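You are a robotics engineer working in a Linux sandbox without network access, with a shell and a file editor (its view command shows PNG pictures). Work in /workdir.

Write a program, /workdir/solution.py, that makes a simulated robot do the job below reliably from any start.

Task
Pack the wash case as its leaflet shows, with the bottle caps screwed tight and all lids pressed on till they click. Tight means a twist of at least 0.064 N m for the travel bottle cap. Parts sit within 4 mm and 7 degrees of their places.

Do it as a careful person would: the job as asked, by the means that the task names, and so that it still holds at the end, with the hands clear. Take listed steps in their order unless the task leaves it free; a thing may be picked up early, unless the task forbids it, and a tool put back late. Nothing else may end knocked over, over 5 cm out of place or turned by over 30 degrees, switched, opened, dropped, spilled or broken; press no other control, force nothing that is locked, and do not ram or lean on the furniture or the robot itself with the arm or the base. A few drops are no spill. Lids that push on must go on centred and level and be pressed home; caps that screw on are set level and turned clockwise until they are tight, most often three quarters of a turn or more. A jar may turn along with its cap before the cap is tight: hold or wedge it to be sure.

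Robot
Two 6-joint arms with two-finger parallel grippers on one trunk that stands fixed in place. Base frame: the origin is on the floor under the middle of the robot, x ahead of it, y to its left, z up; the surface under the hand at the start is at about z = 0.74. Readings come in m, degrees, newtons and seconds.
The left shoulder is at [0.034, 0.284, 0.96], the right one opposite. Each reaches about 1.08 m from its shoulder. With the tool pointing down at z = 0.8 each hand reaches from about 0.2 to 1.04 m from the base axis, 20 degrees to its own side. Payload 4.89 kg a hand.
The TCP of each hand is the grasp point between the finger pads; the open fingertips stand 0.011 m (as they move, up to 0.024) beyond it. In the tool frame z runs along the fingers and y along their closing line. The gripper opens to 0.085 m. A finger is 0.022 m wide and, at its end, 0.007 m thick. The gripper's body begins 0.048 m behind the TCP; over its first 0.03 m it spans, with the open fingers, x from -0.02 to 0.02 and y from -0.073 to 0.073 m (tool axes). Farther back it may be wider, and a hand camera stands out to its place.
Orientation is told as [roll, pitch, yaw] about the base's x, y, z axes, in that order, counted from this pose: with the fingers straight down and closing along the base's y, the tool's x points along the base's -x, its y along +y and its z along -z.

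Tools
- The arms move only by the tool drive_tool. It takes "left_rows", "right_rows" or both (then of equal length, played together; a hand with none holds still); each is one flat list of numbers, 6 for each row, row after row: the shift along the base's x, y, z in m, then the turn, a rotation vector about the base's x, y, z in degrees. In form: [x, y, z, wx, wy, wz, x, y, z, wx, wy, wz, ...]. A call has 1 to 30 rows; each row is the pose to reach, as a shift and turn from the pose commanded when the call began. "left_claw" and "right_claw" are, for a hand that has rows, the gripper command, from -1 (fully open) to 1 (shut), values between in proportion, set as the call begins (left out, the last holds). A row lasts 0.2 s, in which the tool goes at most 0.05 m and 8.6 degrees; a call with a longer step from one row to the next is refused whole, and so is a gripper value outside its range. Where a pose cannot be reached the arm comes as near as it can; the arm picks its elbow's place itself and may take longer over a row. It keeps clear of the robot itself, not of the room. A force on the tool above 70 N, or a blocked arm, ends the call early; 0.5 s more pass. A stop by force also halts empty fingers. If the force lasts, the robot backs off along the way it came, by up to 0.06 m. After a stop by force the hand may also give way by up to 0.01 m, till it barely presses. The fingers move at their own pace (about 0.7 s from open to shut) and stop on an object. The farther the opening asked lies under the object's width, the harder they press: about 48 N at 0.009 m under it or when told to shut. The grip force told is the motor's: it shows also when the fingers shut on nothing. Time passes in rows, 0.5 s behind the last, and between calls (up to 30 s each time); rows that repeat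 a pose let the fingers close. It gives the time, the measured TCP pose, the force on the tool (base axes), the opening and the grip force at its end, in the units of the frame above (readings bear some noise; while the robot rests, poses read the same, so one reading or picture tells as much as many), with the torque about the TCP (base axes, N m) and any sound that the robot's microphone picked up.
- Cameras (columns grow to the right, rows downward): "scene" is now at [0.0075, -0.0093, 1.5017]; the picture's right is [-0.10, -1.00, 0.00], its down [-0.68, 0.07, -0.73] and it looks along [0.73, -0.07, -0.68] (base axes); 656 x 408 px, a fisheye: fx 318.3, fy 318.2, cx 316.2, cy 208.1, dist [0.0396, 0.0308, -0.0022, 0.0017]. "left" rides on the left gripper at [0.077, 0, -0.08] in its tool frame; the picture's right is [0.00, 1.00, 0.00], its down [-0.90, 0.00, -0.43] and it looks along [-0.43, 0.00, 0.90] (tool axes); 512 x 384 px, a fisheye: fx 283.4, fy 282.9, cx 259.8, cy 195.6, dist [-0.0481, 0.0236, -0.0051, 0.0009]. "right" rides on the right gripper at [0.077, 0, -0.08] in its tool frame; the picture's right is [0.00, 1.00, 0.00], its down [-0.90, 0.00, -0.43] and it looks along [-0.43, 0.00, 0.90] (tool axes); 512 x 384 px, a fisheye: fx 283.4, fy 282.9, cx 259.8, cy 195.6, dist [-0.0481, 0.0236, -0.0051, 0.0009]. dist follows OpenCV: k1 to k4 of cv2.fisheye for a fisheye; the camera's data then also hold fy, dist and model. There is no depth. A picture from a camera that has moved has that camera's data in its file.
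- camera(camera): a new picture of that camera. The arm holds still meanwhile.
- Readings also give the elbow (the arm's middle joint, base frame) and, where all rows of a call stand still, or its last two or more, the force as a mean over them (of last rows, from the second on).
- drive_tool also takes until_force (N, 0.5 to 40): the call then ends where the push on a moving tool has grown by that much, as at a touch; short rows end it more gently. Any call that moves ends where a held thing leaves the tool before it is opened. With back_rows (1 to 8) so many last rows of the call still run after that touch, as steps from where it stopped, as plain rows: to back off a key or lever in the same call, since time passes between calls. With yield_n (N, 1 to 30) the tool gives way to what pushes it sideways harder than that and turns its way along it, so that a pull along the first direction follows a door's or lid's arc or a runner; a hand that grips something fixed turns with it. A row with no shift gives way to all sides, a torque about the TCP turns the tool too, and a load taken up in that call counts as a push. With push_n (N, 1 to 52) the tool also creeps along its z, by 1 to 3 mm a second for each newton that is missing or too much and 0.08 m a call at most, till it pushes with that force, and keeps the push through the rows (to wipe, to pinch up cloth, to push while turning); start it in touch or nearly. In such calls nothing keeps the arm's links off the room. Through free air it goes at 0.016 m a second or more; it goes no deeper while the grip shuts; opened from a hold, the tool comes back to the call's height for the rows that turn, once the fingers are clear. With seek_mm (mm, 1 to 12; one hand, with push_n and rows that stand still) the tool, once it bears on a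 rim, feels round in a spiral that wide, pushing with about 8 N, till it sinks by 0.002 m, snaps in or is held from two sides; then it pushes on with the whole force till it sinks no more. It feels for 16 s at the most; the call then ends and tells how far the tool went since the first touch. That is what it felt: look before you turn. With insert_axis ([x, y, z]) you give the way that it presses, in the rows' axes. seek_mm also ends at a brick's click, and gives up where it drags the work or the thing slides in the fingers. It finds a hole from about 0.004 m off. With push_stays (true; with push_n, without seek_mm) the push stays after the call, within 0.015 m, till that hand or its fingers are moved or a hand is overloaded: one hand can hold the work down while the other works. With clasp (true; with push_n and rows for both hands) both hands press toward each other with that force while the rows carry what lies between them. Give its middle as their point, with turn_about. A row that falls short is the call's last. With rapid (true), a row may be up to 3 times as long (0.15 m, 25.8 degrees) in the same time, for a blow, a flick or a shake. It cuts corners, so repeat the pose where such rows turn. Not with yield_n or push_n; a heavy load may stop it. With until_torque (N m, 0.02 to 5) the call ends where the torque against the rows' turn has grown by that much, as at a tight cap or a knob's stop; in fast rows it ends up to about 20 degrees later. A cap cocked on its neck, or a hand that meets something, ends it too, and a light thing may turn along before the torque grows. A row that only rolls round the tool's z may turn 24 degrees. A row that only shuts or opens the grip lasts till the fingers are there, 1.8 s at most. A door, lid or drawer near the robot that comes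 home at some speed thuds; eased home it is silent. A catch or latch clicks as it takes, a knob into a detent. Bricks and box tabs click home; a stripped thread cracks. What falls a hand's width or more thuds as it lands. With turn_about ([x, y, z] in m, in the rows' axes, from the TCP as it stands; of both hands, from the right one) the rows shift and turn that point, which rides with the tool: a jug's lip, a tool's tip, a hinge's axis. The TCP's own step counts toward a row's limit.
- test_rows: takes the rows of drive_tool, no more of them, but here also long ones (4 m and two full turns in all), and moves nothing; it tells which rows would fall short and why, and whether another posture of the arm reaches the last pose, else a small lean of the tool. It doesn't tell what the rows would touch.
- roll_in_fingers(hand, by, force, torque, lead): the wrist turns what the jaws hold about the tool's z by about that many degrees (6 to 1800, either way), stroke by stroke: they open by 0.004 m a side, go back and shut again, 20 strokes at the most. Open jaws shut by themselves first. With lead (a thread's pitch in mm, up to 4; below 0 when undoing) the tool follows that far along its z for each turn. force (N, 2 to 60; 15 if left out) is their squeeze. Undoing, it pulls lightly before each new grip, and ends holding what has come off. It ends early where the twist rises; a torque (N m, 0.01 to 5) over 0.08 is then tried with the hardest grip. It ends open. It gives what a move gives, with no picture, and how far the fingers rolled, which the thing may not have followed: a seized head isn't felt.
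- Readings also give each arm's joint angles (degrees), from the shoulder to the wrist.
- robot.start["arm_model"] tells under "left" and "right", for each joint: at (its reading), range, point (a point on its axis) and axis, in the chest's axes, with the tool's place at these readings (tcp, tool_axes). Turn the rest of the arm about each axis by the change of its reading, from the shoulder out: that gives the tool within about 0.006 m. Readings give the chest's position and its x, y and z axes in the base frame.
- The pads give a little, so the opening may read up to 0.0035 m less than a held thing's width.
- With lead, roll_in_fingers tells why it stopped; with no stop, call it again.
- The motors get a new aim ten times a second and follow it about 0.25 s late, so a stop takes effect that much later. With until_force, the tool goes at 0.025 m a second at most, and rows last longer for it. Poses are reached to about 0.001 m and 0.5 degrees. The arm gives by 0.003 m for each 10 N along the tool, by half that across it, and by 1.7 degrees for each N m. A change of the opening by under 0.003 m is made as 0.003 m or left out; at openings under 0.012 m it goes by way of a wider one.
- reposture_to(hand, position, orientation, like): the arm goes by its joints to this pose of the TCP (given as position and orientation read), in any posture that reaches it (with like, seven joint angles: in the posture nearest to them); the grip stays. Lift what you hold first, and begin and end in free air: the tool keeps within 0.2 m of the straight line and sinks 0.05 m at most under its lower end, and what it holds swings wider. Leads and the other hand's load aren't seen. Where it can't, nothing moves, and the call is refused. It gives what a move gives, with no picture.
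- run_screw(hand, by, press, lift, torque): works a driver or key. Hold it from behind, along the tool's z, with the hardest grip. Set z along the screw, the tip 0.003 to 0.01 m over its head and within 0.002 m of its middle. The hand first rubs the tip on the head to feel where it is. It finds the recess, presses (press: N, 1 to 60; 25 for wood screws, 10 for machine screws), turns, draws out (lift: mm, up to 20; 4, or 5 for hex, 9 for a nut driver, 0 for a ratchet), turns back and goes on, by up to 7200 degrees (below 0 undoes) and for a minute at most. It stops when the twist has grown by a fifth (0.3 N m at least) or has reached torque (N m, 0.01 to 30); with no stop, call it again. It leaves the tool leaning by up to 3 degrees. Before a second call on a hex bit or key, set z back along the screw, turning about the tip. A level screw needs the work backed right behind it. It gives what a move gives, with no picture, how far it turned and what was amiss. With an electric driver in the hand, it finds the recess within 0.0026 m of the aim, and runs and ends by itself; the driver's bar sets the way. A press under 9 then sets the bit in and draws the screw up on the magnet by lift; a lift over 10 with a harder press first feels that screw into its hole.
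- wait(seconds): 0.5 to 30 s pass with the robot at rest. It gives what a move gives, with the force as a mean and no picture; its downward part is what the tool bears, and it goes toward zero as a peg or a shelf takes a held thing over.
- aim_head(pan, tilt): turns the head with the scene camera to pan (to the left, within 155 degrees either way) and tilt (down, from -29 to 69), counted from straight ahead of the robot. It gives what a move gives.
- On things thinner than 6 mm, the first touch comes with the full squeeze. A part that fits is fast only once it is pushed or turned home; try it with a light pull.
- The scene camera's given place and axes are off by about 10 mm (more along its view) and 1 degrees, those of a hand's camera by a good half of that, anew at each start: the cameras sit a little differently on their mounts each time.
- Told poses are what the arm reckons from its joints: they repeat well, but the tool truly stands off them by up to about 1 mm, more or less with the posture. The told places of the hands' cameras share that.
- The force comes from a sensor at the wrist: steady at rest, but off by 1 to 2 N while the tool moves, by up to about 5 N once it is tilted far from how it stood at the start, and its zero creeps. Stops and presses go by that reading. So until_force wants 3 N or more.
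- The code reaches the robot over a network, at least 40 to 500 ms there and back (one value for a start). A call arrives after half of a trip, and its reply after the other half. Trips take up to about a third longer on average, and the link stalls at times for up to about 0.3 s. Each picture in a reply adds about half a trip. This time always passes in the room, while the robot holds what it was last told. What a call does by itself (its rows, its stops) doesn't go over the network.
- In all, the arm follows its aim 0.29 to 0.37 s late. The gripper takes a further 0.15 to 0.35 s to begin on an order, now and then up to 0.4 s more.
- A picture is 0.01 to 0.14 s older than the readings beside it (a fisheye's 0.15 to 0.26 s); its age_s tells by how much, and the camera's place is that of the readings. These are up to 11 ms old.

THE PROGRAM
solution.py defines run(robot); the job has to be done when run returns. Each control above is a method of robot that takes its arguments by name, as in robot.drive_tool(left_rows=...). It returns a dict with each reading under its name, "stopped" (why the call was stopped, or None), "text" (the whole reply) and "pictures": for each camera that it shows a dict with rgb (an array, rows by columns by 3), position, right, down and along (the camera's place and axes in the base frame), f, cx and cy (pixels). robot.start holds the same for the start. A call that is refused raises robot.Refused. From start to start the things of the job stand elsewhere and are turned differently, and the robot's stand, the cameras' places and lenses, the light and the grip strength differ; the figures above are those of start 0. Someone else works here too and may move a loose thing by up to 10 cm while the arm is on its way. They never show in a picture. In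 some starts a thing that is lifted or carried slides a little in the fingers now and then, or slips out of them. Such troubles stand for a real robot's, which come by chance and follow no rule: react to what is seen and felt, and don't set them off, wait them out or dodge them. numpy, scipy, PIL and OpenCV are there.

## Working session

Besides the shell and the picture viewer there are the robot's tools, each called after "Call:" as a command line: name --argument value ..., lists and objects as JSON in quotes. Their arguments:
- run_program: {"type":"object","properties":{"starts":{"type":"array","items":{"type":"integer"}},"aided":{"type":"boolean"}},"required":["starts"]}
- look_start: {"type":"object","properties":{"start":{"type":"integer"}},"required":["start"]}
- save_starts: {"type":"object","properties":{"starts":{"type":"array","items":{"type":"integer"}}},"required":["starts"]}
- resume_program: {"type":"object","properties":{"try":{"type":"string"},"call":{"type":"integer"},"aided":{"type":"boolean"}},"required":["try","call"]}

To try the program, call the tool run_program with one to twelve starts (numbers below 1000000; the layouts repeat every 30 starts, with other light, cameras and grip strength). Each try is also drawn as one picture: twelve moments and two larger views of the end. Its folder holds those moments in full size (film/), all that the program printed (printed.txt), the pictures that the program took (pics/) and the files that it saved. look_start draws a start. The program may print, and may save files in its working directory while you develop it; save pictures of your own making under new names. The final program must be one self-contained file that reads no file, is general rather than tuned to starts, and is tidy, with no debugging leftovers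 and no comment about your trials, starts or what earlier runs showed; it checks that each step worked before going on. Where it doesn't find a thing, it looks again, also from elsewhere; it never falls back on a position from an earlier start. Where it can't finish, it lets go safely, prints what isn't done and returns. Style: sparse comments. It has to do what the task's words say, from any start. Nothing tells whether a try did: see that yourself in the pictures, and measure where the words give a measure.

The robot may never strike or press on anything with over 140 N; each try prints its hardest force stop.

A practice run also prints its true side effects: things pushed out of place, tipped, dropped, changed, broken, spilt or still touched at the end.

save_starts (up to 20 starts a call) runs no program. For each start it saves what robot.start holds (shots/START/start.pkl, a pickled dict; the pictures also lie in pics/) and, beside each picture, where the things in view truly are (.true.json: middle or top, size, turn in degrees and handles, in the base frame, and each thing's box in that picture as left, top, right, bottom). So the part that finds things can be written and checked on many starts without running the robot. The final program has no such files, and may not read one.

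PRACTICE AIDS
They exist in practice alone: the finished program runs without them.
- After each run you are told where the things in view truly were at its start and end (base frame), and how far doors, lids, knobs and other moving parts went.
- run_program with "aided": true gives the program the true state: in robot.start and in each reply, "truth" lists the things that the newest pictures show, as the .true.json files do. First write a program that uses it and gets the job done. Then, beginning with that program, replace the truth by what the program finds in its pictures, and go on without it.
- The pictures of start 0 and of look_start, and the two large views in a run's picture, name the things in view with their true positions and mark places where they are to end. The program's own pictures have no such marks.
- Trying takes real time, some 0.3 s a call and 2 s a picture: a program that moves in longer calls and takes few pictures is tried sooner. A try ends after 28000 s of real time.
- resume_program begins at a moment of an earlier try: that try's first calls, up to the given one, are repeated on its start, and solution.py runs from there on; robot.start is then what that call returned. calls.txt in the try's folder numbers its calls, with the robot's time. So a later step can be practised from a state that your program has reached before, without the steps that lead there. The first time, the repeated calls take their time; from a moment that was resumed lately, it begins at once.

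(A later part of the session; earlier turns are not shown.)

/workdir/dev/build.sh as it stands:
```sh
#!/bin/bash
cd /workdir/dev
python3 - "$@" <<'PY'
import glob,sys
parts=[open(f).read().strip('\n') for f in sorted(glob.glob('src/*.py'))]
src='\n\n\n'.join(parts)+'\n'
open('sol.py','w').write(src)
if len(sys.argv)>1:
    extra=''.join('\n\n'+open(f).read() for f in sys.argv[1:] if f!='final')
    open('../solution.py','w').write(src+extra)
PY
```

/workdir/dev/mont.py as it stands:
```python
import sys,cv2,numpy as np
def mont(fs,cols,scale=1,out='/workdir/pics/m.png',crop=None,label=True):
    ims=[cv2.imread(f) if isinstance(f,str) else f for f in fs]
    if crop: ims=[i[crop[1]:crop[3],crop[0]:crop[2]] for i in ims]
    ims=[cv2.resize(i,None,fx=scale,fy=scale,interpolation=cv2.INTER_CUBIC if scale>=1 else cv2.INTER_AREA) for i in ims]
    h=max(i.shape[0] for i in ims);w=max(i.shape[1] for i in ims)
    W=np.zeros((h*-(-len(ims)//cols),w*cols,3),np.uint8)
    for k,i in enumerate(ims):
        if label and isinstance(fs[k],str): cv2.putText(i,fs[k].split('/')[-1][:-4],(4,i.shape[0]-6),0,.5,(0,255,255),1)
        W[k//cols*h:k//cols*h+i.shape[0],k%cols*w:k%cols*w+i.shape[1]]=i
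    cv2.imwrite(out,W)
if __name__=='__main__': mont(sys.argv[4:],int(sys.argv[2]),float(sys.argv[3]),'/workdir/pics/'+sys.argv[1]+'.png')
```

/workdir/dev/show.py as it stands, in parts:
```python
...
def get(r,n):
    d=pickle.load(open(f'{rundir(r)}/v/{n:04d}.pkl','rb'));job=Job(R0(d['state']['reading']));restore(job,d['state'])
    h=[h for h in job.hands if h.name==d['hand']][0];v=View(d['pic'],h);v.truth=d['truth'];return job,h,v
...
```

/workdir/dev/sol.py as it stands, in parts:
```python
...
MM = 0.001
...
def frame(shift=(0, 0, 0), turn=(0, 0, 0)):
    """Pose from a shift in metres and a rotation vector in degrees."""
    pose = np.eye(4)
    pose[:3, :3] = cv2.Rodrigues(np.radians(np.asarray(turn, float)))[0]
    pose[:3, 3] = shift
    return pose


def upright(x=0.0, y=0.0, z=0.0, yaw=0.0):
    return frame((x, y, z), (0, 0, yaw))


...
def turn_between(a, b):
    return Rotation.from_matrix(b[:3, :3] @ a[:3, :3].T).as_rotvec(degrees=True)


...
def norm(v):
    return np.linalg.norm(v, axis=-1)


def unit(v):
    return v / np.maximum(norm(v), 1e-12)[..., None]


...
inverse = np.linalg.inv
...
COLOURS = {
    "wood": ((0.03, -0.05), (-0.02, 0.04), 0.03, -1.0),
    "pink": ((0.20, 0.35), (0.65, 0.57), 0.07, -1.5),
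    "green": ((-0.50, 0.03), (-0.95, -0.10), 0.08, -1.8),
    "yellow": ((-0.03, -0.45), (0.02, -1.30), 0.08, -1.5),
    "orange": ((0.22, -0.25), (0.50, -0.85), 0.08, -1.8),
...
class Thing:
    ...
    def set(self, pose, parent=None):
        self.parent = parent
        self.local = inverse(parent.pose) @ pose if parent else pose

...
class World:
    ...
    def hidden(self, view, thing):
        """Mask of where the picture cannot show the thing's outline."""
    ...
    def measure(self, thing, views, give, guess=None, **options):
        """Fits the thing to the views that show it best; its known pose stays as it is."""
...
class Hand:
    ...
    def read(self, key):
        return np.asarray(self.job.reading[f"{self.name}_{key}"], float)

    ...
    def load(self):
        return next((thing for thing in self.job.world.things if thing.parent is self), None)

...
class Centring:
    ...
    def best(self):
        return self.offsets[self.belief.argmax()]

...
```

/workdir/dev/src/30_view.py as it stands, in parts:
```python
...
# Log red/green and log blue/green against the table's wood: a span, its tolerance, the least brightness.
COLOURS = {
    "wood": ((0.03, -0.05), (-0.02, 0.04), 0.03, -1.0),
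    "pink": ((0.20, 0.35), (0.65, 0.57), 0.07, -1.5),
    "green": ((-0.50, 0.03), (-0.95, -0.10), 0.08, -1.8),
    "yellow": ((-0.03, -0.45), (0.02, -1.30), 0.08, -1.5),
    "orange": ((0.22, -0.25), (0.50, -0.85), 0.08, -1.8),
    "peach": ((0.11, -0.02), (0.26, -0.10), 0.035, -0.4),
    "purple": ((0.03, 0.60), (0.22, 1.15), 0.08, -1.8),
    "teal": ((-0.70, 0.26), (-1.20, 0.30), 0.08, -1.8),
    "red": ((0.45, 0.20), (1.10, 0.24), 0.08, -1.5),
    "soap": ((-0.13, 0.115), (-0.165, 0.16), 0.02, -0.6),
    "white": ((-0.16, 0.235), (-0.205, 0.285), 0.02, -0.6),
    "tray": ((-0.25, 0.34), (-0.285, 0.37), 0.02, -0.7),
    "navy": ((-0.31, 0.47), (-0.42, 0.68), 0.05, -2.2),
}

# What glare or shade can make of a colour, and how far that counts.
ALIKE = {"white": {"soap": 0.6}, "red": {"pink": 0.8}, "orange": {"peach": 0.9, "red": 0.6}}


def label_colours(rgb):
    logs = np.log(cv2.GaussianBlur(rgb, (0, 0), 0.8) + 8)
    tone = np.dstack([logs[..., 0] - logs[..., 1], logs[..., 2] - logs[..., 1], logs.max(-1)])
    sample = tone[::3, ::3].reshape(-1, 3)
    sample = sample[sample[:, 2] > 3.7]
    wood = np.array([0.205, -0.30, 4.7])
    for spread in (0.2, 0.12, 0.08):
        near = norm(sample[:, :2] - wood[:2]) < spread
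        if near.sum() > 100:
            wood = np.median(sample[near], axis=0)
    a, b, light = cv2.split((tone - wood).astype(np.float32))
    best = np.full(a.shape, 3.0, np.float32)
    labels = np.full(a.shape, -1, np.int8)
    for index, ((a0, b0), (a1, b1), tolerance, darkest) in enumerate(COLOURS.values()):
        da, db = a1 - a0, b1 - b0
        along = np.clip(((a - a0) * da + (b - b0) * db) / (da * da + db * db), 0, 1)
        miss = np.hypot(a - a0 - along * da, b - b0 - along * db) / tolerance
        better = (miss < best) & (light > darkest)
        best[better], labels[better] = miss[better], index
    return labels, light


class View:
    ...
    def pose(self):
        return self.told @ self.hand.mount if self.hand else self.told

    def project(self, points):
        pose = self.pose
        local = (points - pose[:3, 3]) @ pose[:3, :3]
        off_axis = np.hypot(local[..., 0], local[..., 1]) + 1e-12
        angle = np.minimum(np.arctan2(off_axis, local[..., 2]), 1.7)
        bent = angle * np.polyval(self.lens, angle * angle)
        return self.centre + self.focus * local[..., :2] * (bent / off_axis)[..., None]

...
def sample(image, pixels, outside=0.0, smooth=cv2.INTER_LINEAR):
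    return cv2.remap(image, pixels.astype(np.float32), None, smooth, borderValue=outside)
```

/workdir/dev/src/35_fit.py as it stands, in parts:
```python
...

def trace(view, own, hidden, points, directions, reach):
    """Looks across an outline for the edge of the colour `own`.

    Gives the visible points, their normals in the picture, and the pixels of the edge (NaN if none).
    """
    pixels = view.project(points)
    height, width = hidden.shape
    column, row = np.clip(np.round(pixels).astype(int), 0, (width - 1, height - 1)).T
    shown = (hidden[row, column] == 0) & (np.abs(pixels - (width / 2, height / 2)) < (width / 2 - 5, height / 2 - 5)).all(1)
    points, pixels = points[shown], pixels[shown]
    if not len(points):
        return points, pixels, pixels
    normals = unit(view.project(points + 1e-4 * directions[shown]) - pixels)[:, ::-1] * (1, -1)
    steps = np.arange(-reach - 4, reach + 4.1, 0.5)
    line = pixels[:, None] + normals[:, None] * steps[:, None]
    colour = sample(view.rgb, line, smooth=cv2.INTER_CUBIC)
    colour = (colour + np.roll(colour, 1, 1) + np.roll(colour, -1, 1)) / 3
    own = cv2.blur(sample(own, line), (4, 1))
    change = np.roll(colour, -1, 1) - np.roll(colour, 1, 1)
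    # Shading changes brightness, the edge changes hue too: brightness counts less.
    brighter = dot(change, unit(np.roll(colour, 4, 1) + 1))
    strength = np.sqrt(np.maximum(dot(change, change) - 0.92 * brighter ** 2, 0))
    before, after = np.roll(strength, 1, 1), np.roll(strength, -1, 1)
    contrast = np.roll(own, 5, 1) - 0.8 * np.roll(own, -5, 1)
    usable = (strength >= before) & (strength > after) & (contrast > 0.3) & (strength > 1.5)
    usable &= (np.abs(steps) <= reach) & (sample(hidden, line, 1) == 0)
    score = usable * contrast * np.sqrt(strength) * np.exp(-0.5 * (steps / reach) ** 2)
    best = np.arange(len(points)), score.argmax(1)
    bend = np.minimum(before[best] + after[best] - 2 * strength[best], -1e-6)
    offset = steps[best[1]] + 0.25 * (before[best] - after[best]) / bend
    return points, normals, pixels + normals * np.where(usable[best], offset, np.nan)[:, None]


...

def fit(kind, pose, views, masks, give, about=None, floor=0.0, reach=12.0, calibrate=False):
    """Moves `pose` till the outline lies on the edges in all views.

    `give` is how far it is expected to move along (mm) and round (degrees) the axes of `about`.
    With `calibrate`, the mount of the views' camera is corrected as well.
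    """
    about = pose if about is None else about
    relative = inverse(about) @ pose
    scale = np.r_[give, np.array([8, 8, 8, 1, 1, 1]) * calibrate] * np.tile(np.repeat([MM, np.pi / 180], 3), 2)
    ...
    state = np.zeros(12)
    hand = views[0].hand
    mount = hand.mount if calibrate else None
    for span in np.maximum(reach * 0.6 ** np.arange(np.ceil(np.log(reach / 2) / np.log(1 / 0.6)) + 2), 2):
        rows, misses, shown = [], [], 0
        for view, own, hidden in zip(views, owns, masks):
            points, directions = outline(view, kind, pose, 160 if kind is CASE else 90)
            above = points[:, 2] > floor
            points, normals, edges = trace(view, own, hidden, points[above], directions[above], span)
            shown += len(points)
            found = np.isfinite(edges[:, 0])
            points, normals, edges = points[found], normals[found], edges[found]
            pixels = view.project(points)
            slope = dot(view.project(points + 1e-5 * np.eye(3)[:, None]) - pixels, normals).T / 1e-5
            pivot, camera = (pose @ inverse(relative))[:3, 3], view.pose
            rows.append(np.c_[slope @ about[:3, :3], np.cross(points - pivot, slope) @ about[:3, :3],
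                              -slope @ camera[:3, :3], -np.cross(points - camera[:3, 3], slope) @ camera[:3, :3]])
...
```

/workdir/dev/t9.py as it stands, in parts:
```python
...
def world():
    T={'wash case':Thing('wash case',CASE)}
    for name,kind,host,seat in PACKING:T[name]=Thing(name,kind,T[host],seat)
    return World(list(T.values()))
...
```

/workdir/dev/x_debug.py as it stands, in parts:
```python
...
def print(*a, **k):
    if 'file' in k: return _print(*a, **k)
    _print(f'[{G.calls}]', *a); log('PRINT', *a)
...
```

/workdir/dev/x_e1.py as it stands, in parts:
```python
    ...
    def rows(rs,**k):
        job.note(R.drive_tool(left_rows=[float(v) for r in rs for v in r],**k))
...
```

View /workdir/pics/m.png

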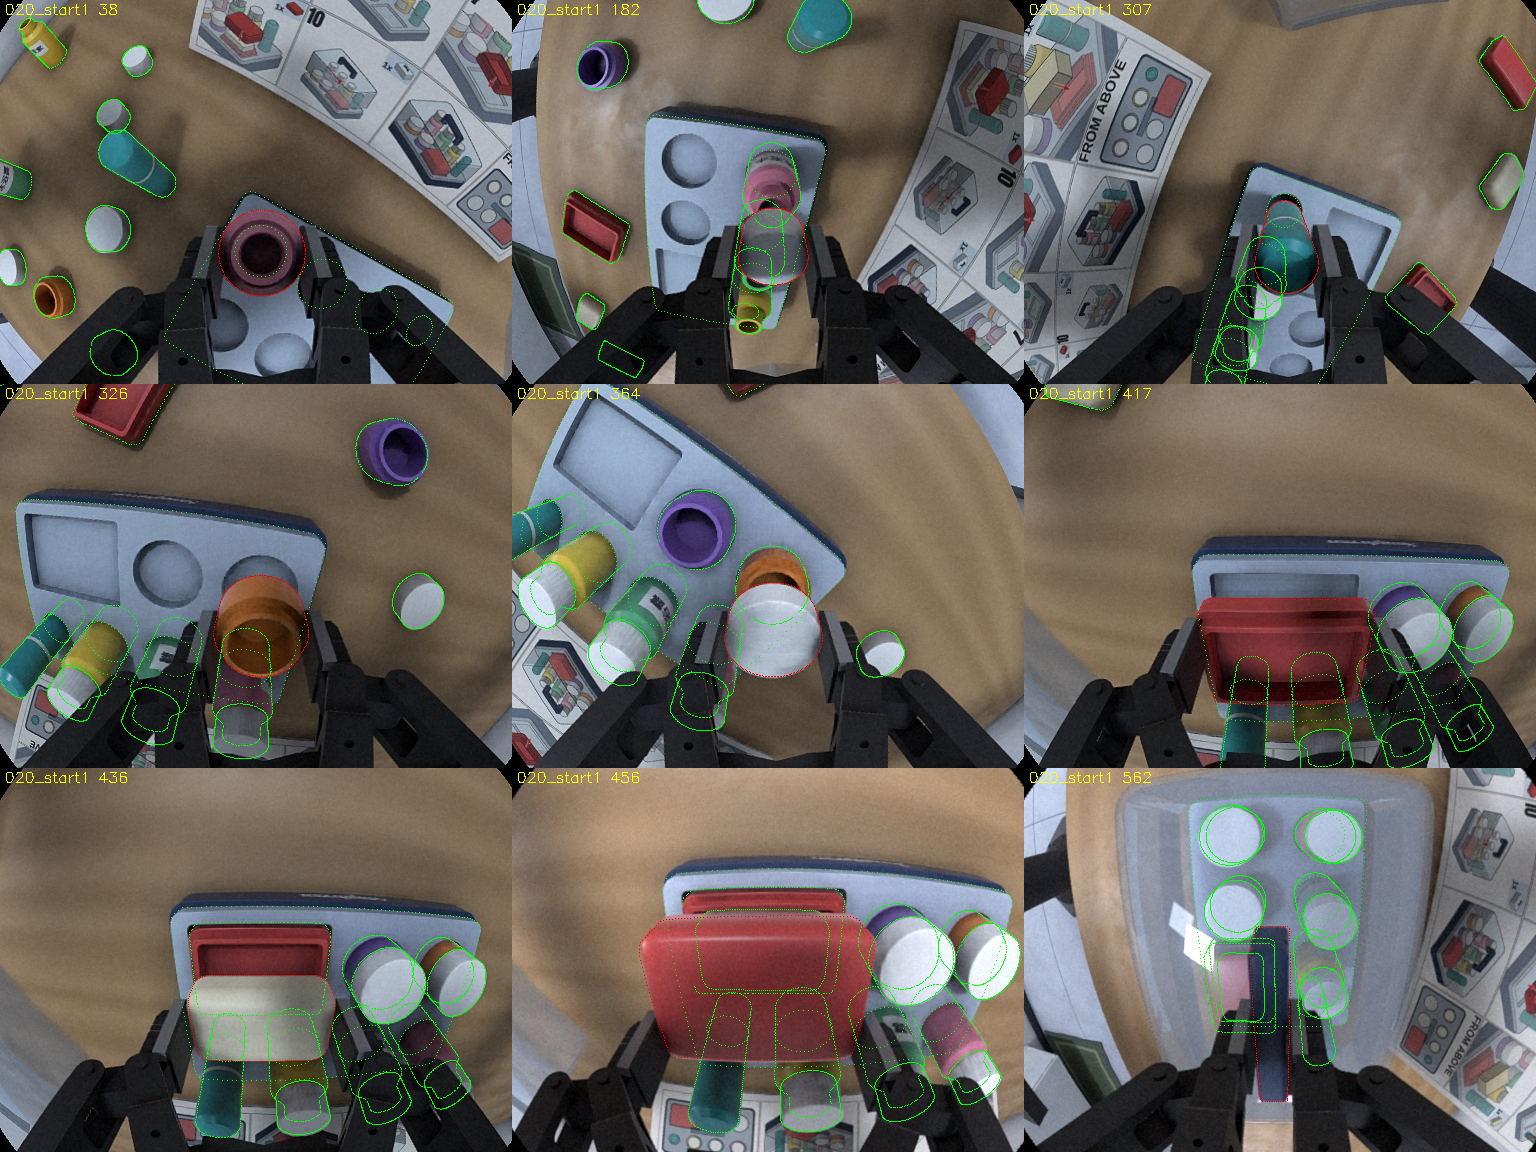

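```bash
cd /workdir/dev; python3 - <<'E'
import pickle,numpy as np
np.set_printoptions(precision=1,suppress=True,linewidth=200)
C=pickle.load(open('carries.pkl','rb'))
for c in C:
    T=[t for t in c['truth'] if t is not None]
    if not T: continue
    T=np.array(T[:3]);d=np.abs(T-T[0]).max(0)
    if d[:3].max()>1.0 or T[:,3].max()>0.5:print(c['run'],c['name'],c['pics'][:3],'local z axis',c['local'][:3,2],'pick',(c['local'][:3,3])*1e3,[t for t in T])
E
cat t9.py; cat viz.py
```

```text
019_start0 shampoo bottle's cap [91, 94, 97] local z axis [ 0.3  0.  -1. ] pick [-7.2 -0.  31.2] [array([-3.7,  0. , 21.9,  0. ]), array([-4.9, -0.6, 21.7,  0. ]), array([-4.4, -0.1, 21.4,  0. ])]
019_start0 shower gel bottle's cap [133, 136, 139] local z axis [ 0.2 -0.  -1. ] pick [-4.5  0.  31.3] [array([-2.2, -0.9, 21.8,  0. ]), array([-1.5,  0.6, 21.2,  0. ]), array([-1.6,  0.7, 22.1,  0. ])]
019_start0 toothbrush tube [215, 217, 220] local z axis [ 0.2  0.  -1. ] pick [-17.6  -0.1  92.3] [array([-8.2, -0.1, 44.9,  0. ]), array([-6.8, -0.8, 45. ,  0. ]), array([-7. , -1.2, 44. ,  0. ])]
019_start0 day cream pot [235, 237, 240] local z axis [ 0.1 -0.  -1. ] pick [-3.2  0.1 35.1] [array([-1.8,  0.9, 21.7,  0. ]), array([-1.2, -0.8, 21.2,  0. ]), array([-1.4, -0.1, 21.7,  0. ])]
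019_start0 day cream pot's lid [274, 277, 280] local z axis [ 0.  0. -1.] pick [-0.5 -0.  26.5] [array([-1. , -0.7, 18.7,  0. ]), array([ 0.8,  0.4, 18.3,  0. ]), array([-0.1,  0.9, 18. ,  0. ])]
019_start0 night cream pot's lid [303, 306, 309] local z axis [ 0.  0. -1.] pick [ 0.2 -0.  26.2] [array([-0.3,  0.2, 17.9,  0. ]), array([ 1.2,  0.2, 18. ,  0. ]), array([ 0.9,  0.1, 17.9,  0. ])]
019_start0 wash case lid [399, 402, 405] local z axis [-0.  0. -1.] pick [ -0.4  -0.3 118.2] [array([-1.2, -0.2, 61.5,  0. ]), array([-2.3, -0.3, 61.7,  0. ]), array([-2.8,  0.3, 60.9,  0. ])]
020_start1 shower gel bottle [60, 62, 65] local z axis [ 0.  0. -1.] pick [ 0.1 -0.1 65.4] [array([ 0.9, -0.4, 23.3,  0. ]), array([ 0.8, -0. , 23.6,  1. ]), array([ 0.9, -0.4, 23.4,  0. ])]
020_start1 conditioner bottle [79, 82, 85] local z axis [ 0.4  0.  -0.9] pick [-24.4   0.   64. ] [array([-6.9, -0.1, 26. ,  0. ]), array([-7.9, -0.1, 25.7,  0. ]), array([-7.6, -0.2, 25.8,  0. ])]
020_start1 conditioner bottle's cap [259, 261, 264] local z axis [ 0.1  0.  -1. ] pick [-1.4 -0.  31. ] [array([-0.7,  0.4, 21.1,  0. ]), array([-0.9, -0.1, 20.6,  0. ]), array([-1.8,  0.1, 20.6,  0. ])]
020_start1 toothbrush tube [302, 304, 307] local z axis [ 0.3  0.  -0.9] pick [-26.5   0.   90.2] [array([-11.3,   0. ,  43.6,   0. ]), array([-10.8,  -0.2,  43.8,   1. ]), array([-11.1,   0.2,  43.7,   0. ])]
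020_start1 soap dish [412, 414, 417] local z axis [ 0.  0. -1.] pick [-14.7  -0.   27.6] [array([-14.7,   0.1,  18.2,   0. ]), array([-14.8,  -0.2,  17.9,   1. ]), array([-15.4,   0.3,  17.6,   1. ])]
020_start1 soap dish lid [451, 453, 456] local z axis [ 0.  0. -1.] pick [19.1 -0.  23.5] [array([19.5, -0.3, 12.6,  0. ]), array([19.9, -0.6, 12.8,  4. ]), array([20.1, -0.7, 12.4,  4. ])]
020_start1 wash case lid [557, 559, 562] local z axis [ 0.  0. -1.] pick [ -0.    0.  118.8] [array([ 0.1, -0. , 61.5,  0. ]), array([-1.6,  0.3, 61.2,  2. ]), array([-1.9, -0.3, 61.5,  2. ])]
020_start2 soap dish lid [377, 380, 383] local z axis [ 0.  0. -1.] pick [-19.3   0.   23.6] [array([-20.2,   0. ,  12.8,   0. ]), array([-18.6,  -0.8,  14.8,   4. ]), array([-18.5,  -1. ,  14.6,   1. ])]
020_start2 wash case lid [416, 418, 421] local z axis [ 0.1  0.  -1. ] pick [-11.6  -0.3 119. ] [array([-6.2, -1.5, 61.8,  0. ]), array([-5.2, -0.2, 62.4,  0. ]), array([-4.5,  0.4, 62. ,  0. ])]
020_start3 conditioner bottle [71, 73, 76] local z axis [ 0.2 -0.  -1. ] pick [-12.    0.   65.8] [array([-3.2,  0.1, 25.6,  0. ]), array([-4.9,  0.6, 28.8,  0. ]), array([-4.5,  0.5, 28.3,  0. ])]
020_start3 shower gel bottle's cap [130, 132, 135] local z axis [ 0.  0. -1.] pick [ 0.4 -0.  30.1] [array([ 0.8, -0.3, 20. ,  0. ]), array([ 0.8, -0.3, 20. ,  0. ]), array([ 0.6,  0.8, 20.1,  0. ])]
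020_start3 toothbrush tube [214, 218, 221] local z axis [ 0.3 -0.  -1. ] pick [-26.1   0.4  90.9] [array([-10.6,   0.2,  44.5,   0. ]), array([-10.7,  -0.2,  44. ,   7. ]), array([-9.9,  0.1, 44.7,  7. ])]
020_start4 conditioner bottle [71, 73, 76] local z axis [ 0.  0. -1.] pick [ 0.  -0.1 65.7] [array([-0.2, -0.3, 23.8,  0. ]), array([ 0.3,  0.5, 23.8,  0. ]), array([ 0.3, -0.3, 24.5,  4. ])]
020_start4 toothbrush tube [302, 304, 307] local z axis [ 0.1 -0.  -1. ] pick [-8.6  0.3 92.7] [array([-3.6, -0. , 44.4,  0. ]), array([-4. , -0.4, 43.5,  1. ]), array([-4.6, -0.2, 43.9,  1. ])]
020_start4 night cream pot's lid [385, 387, 390] local z axis [ 0.1 -0.  -1. ] pick [-2.2  0.  26.8] [array([-0.9,  0.7, 18.7,  0. ]), array([-0.5,  0.2, 18.6,  0. ]), array([-0.5, -0.5, 18.9,  0. ])]
020_start6 day cream pot [240, 242, 245] local z axis [ 0.  0. -1.] pick [ 0.3 -0.1 34.8] [array([-0.1,  0.2, 20.9,  0. ]), array([ 1. ,  0.6, 20.9,  8. ]), array([ 0.7, -0.3, 20.7,  8. ])]
020_start6 soap dish [337, 339, 342] local z axis [ 0.1 -0.  -1. ] pick [12.2  0.  29.8] [array([12.5, -0.2, 20.1,  0. ]), array([12.3,  0. , 20.3,  1. ]), array([12. ,  0.5, 20.5,  1. ])]
020_start6 soap dish lid [376, 378] local z axis [-0.1  0.  -1. ] pick [20.6 -0.1 22.4] [array([21.2,  0.2, 11. ,  0. ]), array([21.2, -0.8, 11. ,  4. ])]
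020_start6 soap dish lid [390, 392, 395] local z axis [-0.1 -0.  -1. ] pick [21.5  0.  22.3] [array([21.1, -0.6, 11.4,  0. ]), array([22.2, -0.6, 10.8,  1. ]), array([22.1, -0.6, 10.8,  3. ])]
020_start7 shower gel bottle [53, 55, 58] local z axis [ 0. -0. -1.] pick [-0.3  0.2 65.4] [array([ 0.3, -0.4, 23.9,  0. ]), array([ 0.3,  0.4, 23.9,  0. ]), array([ 0.2, -0.3, 24.2,  1. ])]
020_start7 conditioner bottle [72, 74, 77] local z axis [ 0.1 -0.  -1. ] pick [-5.7  0.1 66.5] [array([-0.4, -0.5, 25.7,  0. ]), array([-0.8, -0.3, 25.4,  1. ]), array([-0.1, -0.1, 25.4,  1. ])]
020_start7 toothbrush tube [214, 216, 219] local z axis [ 0.1  0.  -1. ] pick [-9.3  0.  92.4] [array([-4.8,  0.1, 43.7,  1. ]), array([-4.4,  0.7, 43.7,  1. ]), array([-4.5,  0.7, 43.5,  1. ])]
020_start7 day cream pot's lid [287, 289, 292] local z axis [-0.  0. -1.] pick [-0.  -0.  26.6] [array([-0.4,  0. , 18.9,  0. ]), array([ 0. , -0.7, 18.3,  0. ]), array([ 0.7, -0.1, 19.1,  0. ])]
020_start7 night cream pot's lid [313, 315, 318] local z axis [ 0.  0. -1.] pick [ 0.1 -0.  25.8] [array([ 0.7,  0.3, 18.6,  0. ]), array([ 0.8, -0.3, 17.6,  0. ]), array([ 0.8,  0.1, 18.5,  0. ])]
020_start7 soap dish [349, 351, 354] local z axis [ 0.  0. -1.] pick [-14.4   0.   28. ] [array([-13.5,   0.1,  18.2,   0. ]), array([-14.3,  -0.6,  18.3,   0. ]), array([-13.8,  -0. ,  18.3,   1. ])]
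020_start7 soap dish lid [388, 390, 393] local z axis [ 0.1  0.  -1. ] pick [-21.4  -0.   21.8] [array([-19.9,   0.5,  10.8,   0. ]), array([-21. ,  -0.8,  11.1,   1. ]), array([-21.1,  -0.9,  11.3,   0. ])]
020_start7 wash case lid [416, 418, 421] local z axis [ 0.  0. -1.] pick [ -0.   -0.3 118.7] [array([-0.1, -0.3, 61.7,  0. ]), array([-0.1, -0.7, 61.7,  2. ]), array([ 0. , -0.9, 61. ,  2. ])]
020_start8 shampoo bottle's cap [91, 93, 96] local z axis [ 0.1 -0.  -1. ] pick [-2.4  0.  31. ] [array([-1. , -0.2, 20.6,  0. ]), array([-0. ,  0.3, 20.6,  0. ]), array([-0.1,  0.2, 21.3,  0. ])]
020_start8 toothbrush tube [216, 218, 221] local z axis [ 0.  0. -1.] pick [ 0.2  0.  92.2] [array([ 0.2, -0.3, 42.9,  0. ]), array([ 0.4,  0.8, 42.8,  0. ]), array([ 0.5,  0.7, 42.8,  0. ])]
020_start8 day cream pot [235, 237, 240] local z axis [ 0.1  0.  -1. ] pick [-2.5 -0.  35. ] [array([-0.2,  0.1, 21.4,  0. ]), array([ 0.6, -0.2, 21.7,  0. ]), array([ 0.4, -0.2, 21. ,  1. ])]
020_start8 night cream pot's lid [308, 310, 313] local z axis [ 0.  0. -1.] pick [ 0.1 -0.  25.9] [array([ 0.3, -0.1, 17.8,  0. ]), array([-0.2,  0.9, 17.8,  0. ]), array([ 0.3,  0.9, 17.3,  1. ])]
020_start8 soap dish [336, 339, 342] local z axis [ 0.3  0.  -1. ] pick [ 5.8 -0.  33.8] [array([ 9.5,  0.3, 24.6,  0. ]), array([ 9.1, -0.6, 24.5,  6. ]), array([ 9.2,  0.1, 25.2,  6. ])]
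020_start8 soap [447, 449, 452] local z axis [ 0. -0. -1.] pick [ 0.5  0.  29.4] [array([ 1.1, -0.9, 17.1,  1. ]), array([ 0.9, -0.7, 17.4,  0. ]), array([ 0.3,  0. , 16.5,  0. ])]
020_start8 soap dish lid [467, 469, 472] local z axis [ 0.1 -0.  -1. ] pick [-21.4   0.   22.2] [array([-20.1,  -0.1,  11.8,   0. ]), array([-20.7,   0.5,  10.6,   0. ]), array([-20.6,   0.3,  11.6,   0. ])]
020_start8 wash case lid [496, 498, 501] local z axis [ 0.  0. -1.] pick [  0.   -0.2 118.6] [array([-1.9,  0.2, 61.6,  0. ]), array([-0.1,  0.2, 61.1,  0. ]), array([-0.8,  0.1, 62.1,  2. ])]
020_start9 shower gel bottle [52, 54, 57] local z axis [-0. -0. -1.] pick [-0.   0.1 64.9] [array([ 1.6, -0.6, 23.7,  0. ]), array([ 0.5, -0.3, 23.7,  0. ]), array([ 0.9, -0.2, 23.9,  0. ])]
020_start9 conditioner bottle [71, 73, 76] local z axis [ 0.4  0.  -0.9] pick [-24.   -0.1  63.5] [array([-7.5, -0.7, 25.6,  0. ]), array([-7.7, -0.1, 25.5,  5. ]), array([-7.5, -0.3, 24.8,  5. ])]
020_start9 toothbrush tube [270, 272, 275] local z axis [ 0.5  0.  -0.9] pick [-42.1  -0.1  85.2] [array([-17.3,  -0.6,  42.8,   1. ]), array([-17.6,  -0.8,  42.8,   1. ]), array([-17.5,   0.3,  42.4,   2. ])]
020_start9 day cream pot [289, 292, 295] local z axis [ 0.3 -0.  -1. ] pick [-8.8  0.1 35.5] [array([-4.6, -0. , 22.7,  0. ]), array([-4.1,  1. , 22.1,  0. ]), array([-4.1,  0.6, 22.3,  0. ])]
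020_start9 night cream pot [309, 311, 314] local z axis [ 0. -0. -1.] pick [ 0.3  0.  34. ] [array([ 1. ,  0.4, 20.5,  0. ]), array([ 1. ,  0. , 19.8,  0. ]), array([ 0.9, -1.2, 20.1,  0. ])]
020_start9 day cream pot's lid [328, 330, 333] local z axis [ 0.1  0.  -1. ] pick [-1.8 -0.  26.7] [array([ 0.5, -0.7, 18.9,  0. ]), array([-0.6,  0.3, 18.9,  0. ]), array([-0.2,  0.1, 19.6,  0. ])]
from t3 import *
def world():
    T={'wash case':Thing('wash case',CASE)}
    for name,kind,host,seat in PACKING:T[name]=Thing(name,kind,T[host],seat)
    return World(list(T.values()))
def tname(t):
    return 'travel bottle cap' if t.kind is CAP else 'cream pot lid' if t.kind is POT_LID else {'soap dish':'travel soap dish','soap':'guest soap'}.get(t.name,t.name)
def err(t,truth):
    u=min([u for u in truth if u['name']==tname(t)],key=lambda u:norm(t.pose[:2,3]-u['centre'][:2]))
    k=1 if t.kind is CASE else 2
    return norm(t.pose[:2,3]-u['centre'][:2])/MM,wrap(k*(yaw_of(t.pose)-u['yaw']))/k*t.kind.oblong
if __name__=='__main__':
  for n in (0,1,2,3,4,5,6,7,8,9,10,14):
    d,hands,views,truth,_=calib(n);t0=time.time()
    w=world();w.table=find_table(views,d['table']);w.leaflet=find_leaflet(views,w.table)
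    P=pickle.load(open(f'/workdir/shots/{n}/start.pkl','rb'))['pictures'];l0=find_leaflet([View(p) for p in P.values()],d['table'])
    L=inverse(w.table)@w.leaflet
    w.search(views)
    print(n,'leaflet',L[:2,3],round(yaw_of(L),1),'start',(l0-w.leaflet)[:2,3],round(yaw_of(l0)-yaw_of(w.leaflet)),'missing',[t.name for t in w.missing()],round(time.time()-t0,1))
    print('   ',' '.join('%.1f/%.1f'%err(t,truth) if t.kind.oblong else '%.1f'%err(t,truth)[0] for t in w.known()),'hollow',[round(float(hollowness(t.pose,views)),2) for t in w.known() if t.kind.colour=='red'])
    print('   ',' '.join('%.2f'%w.measure(t,views,NEARLY,reach=8).share for t in w.known()))
    for v in views:
        for t in w.known():
            if v.remoteness(t.middle)<.55:
                f=w.measure(t,[v],NEARLY,reach=8)
                if f.absent or (f.sure and norm(f.pose[:3,3]-t.pose[:3,3])>.004):print('      ',v.hand.name,v.tag,t.name,f.matched,f.shown,norm(f.pose[:3,3]-t.pose[:3,3]).round(4),v.remoteness(t.middle).round(2))
import sys;sys.path.insert(0,'/workdir/dev')
from sol import *
from mont import mont
import pickle
PAL=np.array([(90,70,40),(255,130,190),(0,220,0),(255,255,0),(255,130,0),(255,190,120),(150,0,255),(0,200,200),(255,0,0),(255,220,160),(255,255,255),(130,170,255),(0,0,200),(0,0,0)],np.uint8)
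def lab(v):return PAL[v.labels][...,::-1].copy()
def bgr(v):return np.uint8(v.rgb[...,::-1]).copy()
np.set_printoptions(precision=3,suppress=True,linewidth=200)
```

```bash
cd /workdir/dev; cat scat.py; python3 -c "
import pickle;T=pickle.load(open('tones.pkl','rb'));print(type(T),{k:(type(v),len(v)) for k,v in T.items()} if isinstance(T,dict) else len(T))"
```

```text
from show import *
import sol
S={}
def tone(rgb):
    logs = np.log(cv2.GaussianBlur(rgb, (0, 0), 0.8) + 8)
    t = np.dstack([logs[..., 0] - logs[..., 1], logs[..., 2] - logs[..., 1], logs.max(-1)])
    s = t[::3, ::3].reshape(-1, 3);s = s[s[:, 2] > 3.7];wood = np.array([0.205, -0.30, 4.7])
    for spread in (0.2, 0.12, 0.08):
        near = norm(s[:, :2] - wood[:2]) < spread
        if near.sum() > 100:wood = np.median(s[near], axis=0)
    return t-wood
rng=np.random.default_rng(0)
for d in sorted(glob.glob('/workdir/runs/020*')):
    r=d.split('/')[-1]
    for n in pics(r)[14:100:2]:
        job,h,v=get(r,n);T=tone(v.rgb);allm=np.zeros(v.labels.shape,np.uint8)
        for t in job.world.known():
            if v.remoteness(t.middle)<.5:
                m=v.cover(t.clouds()[:1]);m=cv2.erode(m,np.ones((7,7)))&~job.world.hidden(v,t)&1
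                if t.kind is CASE:m&=~v.cover([put(t.pose,cylinder(rr+2,[(33,0),(34,0)],x,y).points) for x,y,rr in CASE.holes])&1
                if t.kind is CASE_LID and t.parent is not h:continue
                p=T[m>0]
                if len(p):S.setdefault(t.kind.colour,[]).append(p[rng.integers(len(p),size=60)])
        g=plan_grid(job.world.table,TABLE_SIZE-.06,.02,TABLE).reshape(-1,3);px=np.round(v.project(g)).astype(int);ok=(px>=0).all(1)&(px<(512,384)).all(1)
        m=v.cover([put(job.world.leaflet,LEAFLET)]+[c for t in job.world.known() for c in t.clouds()],5)|job.world.fingers(v);px=px[ok];px=px[m[px[:,1],px[:,0]]==0]
        if len(px):S.setdefault('wood',[]).append(T[px[:,1],px[:,0]][rng.integers(len(px),size=80)])
S={k:np.vstack(v) for k,v in S.items()};pickle.dump(S,open('tones.pkl','wb'))
def plot(x0,x1,y0,y1,keys,W=640):
    im=np.zeros((W,W,3),np.uint8);f=lambda a,b:(int((a-x0)/(x1-x0)*W),int((y1-b)/(y1-y0)*W))
    for k in keys:
        col=PAL[list(COLOURS).index(k)][::-1].tolist()
        for a,b,l in S[k][rng.integers(len(S[k]),size=2500)]:cv2.circle(im,f(a,b),0,col,-1)
    for k,(p,q,tol,_) in COLOURS.items():cv2.line(im,f(*p),f(*q),(128,128,128),2)
    return im
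save([plot(-1.5,1.4,-1.5,1.4,list(S)),plot(-.55,.25,-.2,.8,['wood','soap','white','tray','navy'])],2)
for k,v in S.items():print(k,len(v),np.percentile(v[:,2],[1,10,50,90]))
<class 'dict'> {'tray': (<class 'numpy.ndarray'>, 15240), 'pink': (<class 'numpy.ndarray'>, 12060), 'white': (<class 'numpy.ndarray'>, 44820), 'teal': (<class 'numpy.ndarray'>, 9900), 'wood': (<class 'numpy.ndarray'>, 26400), 'green': (<class 'numpy.ndarray'>, 13500), 'yellow': (<class 'numpy.ndarray'>, 12480), 'orange': (<class 'numpy.ndarray'>, 8100), 'red': (<class 'numpy.ndarray'>, 11520), 'purple': (<class 'numpy.ndarray'>, 8040), 'soap': (<class 'numpy.ndarray'>, 3900), 'navy': (<class 'numpy.ndarray'>, 300)}
```

```bash
cd /workdir/dev; cat > conf.py <<'E'
from sol import *
import pickle
S=pickle.load(open('tones.pkl','rb'))
def lab(T,C):
    a,b,light=T.T;best=np.full(a.shape,3.0);labels=np.full(a.shape,-1)
    for index, ((a0, b0), (a1, b1), tolerance, darkest) in enumerate(C.values()):
        da, db = a1 - a0, b1 - b0
        along = np.clip(((a - a0) * da + (b - b0) * db) / (da * da + db * db), 0, 1)
        miss = np.hypot(a - a0 - along * da, b - b0 - along * db) / tolerance
        better = (miss < best) & (light > darkest)
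        best[better], labels[better] = miss[better], index
    return labels
def conf(C):
    names=list(C)+['none']
    for k,T in S.items():
        l=lab(T,C);c=np.bincount(l%len(names),minlength=len(names))/len(l)
        print(f'{k:7s}',' '.join(f'{names[i]}:{c[i]:.2f}' for i in np.argsort(-c) if c[i]>0.008))
if __name__=='__main__':
    conf(COLOURS);print()
    N=dict(COLOURS)
    N.update({
    "pink": ((0.10, 0.35), (0.65, 0.57), 0.06, -1.5),
    "green": ((-0.42, 0.10), (-0.95, -0.10), 0.06, -1.8),
    "yellow": ((-0.10, -0.27), (0.02, -1.30), 0.06, -1.5),
    "orange": ((0.20, -0.20), (0.50, -0.85), 0.07, -1.8),
    "purple": ((-0.06, 0.55), (0.22, 1.15), 0.06, -1.8),
    "teal": ((-0.52, 0.27), (-1.20, 0.30), 0.06, -1.8),
    "red": ((0.30, 0.24), (1.10, 0.24), 0.06, -1.5),
    "soap": ((-0.13, 0.115), (-0.165, 0.16), 0.02, -0.8),
    "tray": ((-0.245, 0.33), (-0.285, 0.37), 0.02, -0.9),
    "navy": ((-0.33, 0.48), (-0.47, 0.66), 0.05, -2.2)})
    conf(N)
E
python3 conf.py
```

```text
tray    tray:0.87 white:0.04 teal:0.03 none:0.02 navy:0.01 pink:0.01
pink    pink:0.90 white:0.06 none:0.04
white   white:0.98 none:0.01
teal    teal:0.95 none:0.03 green:0.02
wood    wood:0.99 none:0.01
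green   green:0.82 white:0.10 none:0.07
yellow  yellow:0.77 none:0.16 soap:0.03 white:0.03
orange  orange:0.72 none:0.14 peach:0.13
red     red:0.87 pink:0.11 none:0.01
purple  purple:0.98 none:0.02
soap    soap:0.84 wood:0.10 none:0.04
navy    navy:1.00

tray    tray:0.89 teal:0.03 white:0.03 none:0.01 pink:0.01
pink    pink:0.92 white:0.06 none:0.02
white   white:0.98 none:0.01
teal    teal:0.97 green:0.01 none:0.01
wood    wood:0.99 none:0.01
green   green:0.83 white:0.10 none:0.05
yellow  yellow:0.81 none:0.10 soap:0.03 white:0.03
orange  orange:0.74 none:0.13 peach:0.12
red     red:0.92 pink:0.04 none:0.03
purple  purple:0.98 none:0.01
soap    soap:0.85 wood:0.10 none:0.03 red:0.01
navy    navy:1.00
```

```bash
cd /workdir/dev; python3 - <<'E'
import re
p='src/30_view.py';s=open(p).read()
a=s.index('COLOURS = {');b=s.index('def label_colours')
s=s[:a]+'''COLOURS = {
    "wood": ((0.03, -0.05), (-0.02, 0.04), 0.03, -1.0),
    "pink": ((0.12, 0.35), (0.65, 0.57), 0.06, -1.5),
    "green": ((-0.42, 0.10), (-0.95, -0.10), 0.065, -1.8),
    "yellow": ((-0.10, -0.27), (0.02, -1.30), 0.07, -1.5),
    "orange": ((0.20, -0.20), (0.50, -0.85), 0.08, -1.8),
    "peach": ((0.11, -0.02), (0.26, -0.10), 0.035, -0.4),
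    "purple": ((-0.04, 0.55), (0.22, 1.15), 0.07, -1.8),
    "teal": ((-0.55, 0.27), (-1.20, 0.30), 0.065, -1.8),
    "red": ((0.32, 0.23), (1.10, 0.24), 0.07, -1.5),
    "soap": ((-0.13, 0.115), (-0.165, 0.16), 0.02, -0.8),
    "white": ((-0.16, 0.235), (-0.205, 0.285), 0.02, -0.6),
    "tray": ((-0.245, 0.33), (-0.285, 0.37), 0.02, -0.9),
    "navy": ((-0.33, 0.48), (-0.47, 0.66), 0.05, -2.2),
}

# What glare or shade can make of a colour, and how far that counts.
ALIKE = {"white": {"soap": 0.6}, "tray": {"white": 0.6}, "red": {"pink": 0.8}, "orange": {"peach": 0.9, "red": 0.6}}


'''+s[b:]
open(p,'w').write(s)
p='src/35_fit.py';s=open(p).read()
s=s.replace('''def trace(view, own, hidden, points, directions, reach):
    """Looks across an outline for the edge of the colour `own`.
''','''def trace(view, own, hidden, points, directions, reach, lenient=False):
    """Looks across an outline for the edge of the colour `own`; if lenient, any clear edge will do instead.
''')
s=s.replace('''    normals = unit(view.project(points + 1e-4 * directions[shown]) - pixels)[:, ::-1] * (1, -1)
''','''    along = unit(view.project(points + 1e-4 * directions[shown]) - pixels)
    normals = along[:, ::-1] * (1, -1)
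''')
s=s.replace('''    colour = sample(view.rgb, line, smooth=cv2.INTER_CUBIC)
    colour = (colour + np.roll(colour, 1, 1) + np.roll(colour, -1, 1)) / 3
''','''    colour = sum(sample(view.rgb, line + aside * along[:, None], smooth=cv2.INTER_CUBIC) for aside in (-1.3, 0, 1.3))
    colour = (colour + np.roll(colour, 1, 1) + np.roll(colour, -1, 1)) / 9
''')
s=s.replace('''    usable = (strength >= before) & (strength > after) & (contrast > 0.3) & (strength > 1.5)
    usable &= (np.abs(steps) <= reach) & (sample(hidden, line, 1) == 0)
    score = usable * contrast * np.sqrt(strength) * np.exp(-0.5 * (steps / reach) ** 2)
''','''    usable = (contrast > 0.3) & (strength > 1.2)
    if lenient:
        usable |= (contrast > -0.2) & (strength > max(2.5, 3.5 * np.percentile(strength, 30)))
    usable &= (strength >= before) & (strength > after) & (np.abs(steps) <= reach) & (sample(hidden, line, 1) == 0)
    score = usable * np.maximum(contrast, 0.25) * np.sqrt(strength) * np.exp(-0.5 * (steps / reach) ** 2)
''')
s=s.replace("reach=12.0, calibrate=False):","reach=12.0, lenient=False, calibrate=False):")
s=s.replace("directions[above], span)","directions[above], span, lenient)")
open(p,'w').write(s)
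E
./build.sh
cat > b1.py <<'E'
from show import *
import sys
C=pickle.load(open('carries.pkl','rb'))
GR=np.array([1.0,1.0,0,0,0,0.4]);rows=[]
def pivot(t):
    return t.pose@upright(0,t.hold.aside*MM,(t.hold.tips+8)*MM,0)
def about(t,h):
    y=h.pose[:3,1];a=t.pose@upright(0,t.hold.aside*MM,(t.hold.tips+8)*MM)
    return upright(*a[:3,3],np.degrees(np.arctan2(y[1],y[0]))-90)
def slide(job,t,h,v,give,reach,lenient):
    w=job.world;m=w.hidden(v,t);return fit(t.kind,t.pose,[v],[m],np.array(give),about=about(t,h),reach=reach,lenient=lenient)
def diff(t,h,a,b):
    A=about(t,h);d=inverse(A)@b@inverse(a)@A;foot=A[:3,:3].T@(b[:3,3]-a[:3,3])*1e3
    return np.r_[foot[0],foot[2],turn_between(np.eye(4),d)[1]]
rng=np.random.default_rng(0)
if __name__=='__main__':
  for c in C:
    T=c['truth']
    if T[0] is None:continue
    job,h,v=get(c['run'],c['pics'][0]);t=h.load;t.local=c['local'].copy()
    f0=job.world.measure(t,[v],GR,reach=4,lenient=True);s0=job.world.measure(t,[v],GR,reach=4).share;t.set(f0.pose,h);ref=t.local.copy()
    for n,tr in list(zip(c['pics'],T))[1:3]:
        if tr is None:continue
        job,h,v=get(c['run'],n);t=h.load;t.local=ref.copy();p=t.pose
        st=job.world.measure(t,[v],0*GR,reach=2,lenient=True);ss=job.world.measure(t,[v],0*GR,reach=2)
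        sl=slide(job,t,h,v,[2,0,4,0,3,0],12,True);d=diff(t,h,p,sl.pose)
        A=about(t,h);t.set(A@frame((rng.normal()*.0007,0,.003),(0,rng.normal()*3,0))@inverse(A)@p,h)
        st2=job.world.measure(t,[v],0*GR,reach=2,lenient=True);sl2=slide(job,t,h,v,[2,0,4,0,3,0],12,True);d2=diff(t,h,p,sl2.pose)
        rows.append((c['run'],n,t.name,np.r_[f0.share,s0,st.share,ss.share,sl.share,d,st2.share,sl2.share,d2,norm(tr[:3]-T[0][:3])]))
  pickle.dump(rows,open('b1.pkl','wb'))
  np.set_printoptions(precision=2)
  kinds={}
  for r,n,name,x in rows:kinds.setdefault('cap' if 'cap' in name else 'potlid' if "pot's" in name else name.split()[-1] if 'lid' not in name else name,[]).append(x)
  print('ref len, ref strict, steady len, steady strict, slid share, dfoot dz dtilt | perturbed: steady, slid, dfoot dz dtilt')
  for k,X in kinds.items():
    X=np.array(X);X=X[X[:,-1]<2.3];print(f'{k:14s}',len(X),'med',np.median(np.abs(X[:,:-1]),0));Y=np.abs(X[:,:-1]).max(0);Y[[0,1,2,3,4,9]]=X[:,[0,1,2,3,4,9]].min(0);print(' '*17,'bad',Y)
E
time python3 b1.py
```

```text
ref len, ref strict, steady len, steady strict, slid share, dfoot dz dtilt | perturbed: steady, slid, dfoot dz dtilt
cap            54 med [0.89 0.88 0.52 0.52 0.81 0.52 0.8  0.48 0.15 0.8  0.6  0.91 1.75]
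                  bad [0.62 0.18 0.21 0.17 0.4  1.85 2.54 2.28 0.59 0.43 2.11 3.55 9.02]
tube           18 med [0.83 0.79 0.59 0.58 0.73 0.36 1.31 0.35 0.33 0.76 0.41 1.33 0.45]
                  bad [0.76 0.34 0.21 0.21 0.27 2.89 4.46 1.29 0.89 0.26 2.9  4.44 1.54]
pot            32 med [0.83 0.83 0.71 0.69 0.83 0.38 0.61 1.52 0.26 0.83 0.5  0.66 1.98]
                  bad [0.72 0.72 0.27 0.23 0.41 4.9  4.88 9.05 0.64 0.51 4.89 4.77 9.27]
potlid         30 med [0.91 0.91 0.6  0.59 0.78 0.8  0.91 1.14 0.19 0.78 1.15 1.35 2.04]
                  bad [0.86 0.74 0.18 0.18 0.39 2.26 2.71 3.12 0.8  0.41 3.17 3.68 5.47]
dish           14 med [0.74 0.74 0.73 0.73 0.85 0.62 0.59 2.83 0.15 0.85 0.55 0.38 3.18]
                  bad [0.65 0.65 0.16 0.16 0.72 1.75 1.61 4.5  0.43 0.75 1.71 1.62 7.91]
soap           14 med [0.91 0.91 0.78 0.77 0.87 0.35 0.3  0.68 0.13 0.86 0.64 0.49 1.93]
                  bad [0.76 0.76 0.14 0.14 0.77 1.23 1.12 1.58 0.49 0.77 2.56 1.69 7.23]
soap dish lid  13 med [0.72 0.56 0.64 0.62 0.74 0.56 0.71 1.75 0.29 0.7  0.64 0.72 1.44]
                  bad [0.5  0.51 0.51 0.51 0.62 1.57 1.82 3.22 0.7  0.6  1.58 1.92 3.79]
wash case lid  13 med [0.75 0.75 0.4  0.4  0.71 5.82 2.28 2.64 0.37 0.69 5.79 2.56 2.67]
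                  bad [ 0.68  0.68  0.16  0.12  0.26 13.45  5.94  6.05  0.58  0.34 18.74  9.21  8.4 ]
bottle         46 med [0.9  0.86 0.6  0.6  0.81 0.42 0.87 0.7  0.27 0.8  0.52 1.07 0.89]
                  bad [0.71 0.61 0.17 0.16 0.4  5.84 4.37 5.5  0.62 0.4  5.84 4.39 5.51]
real	0m21.951s
user	0m21.819s
sys	0m0.239s
```

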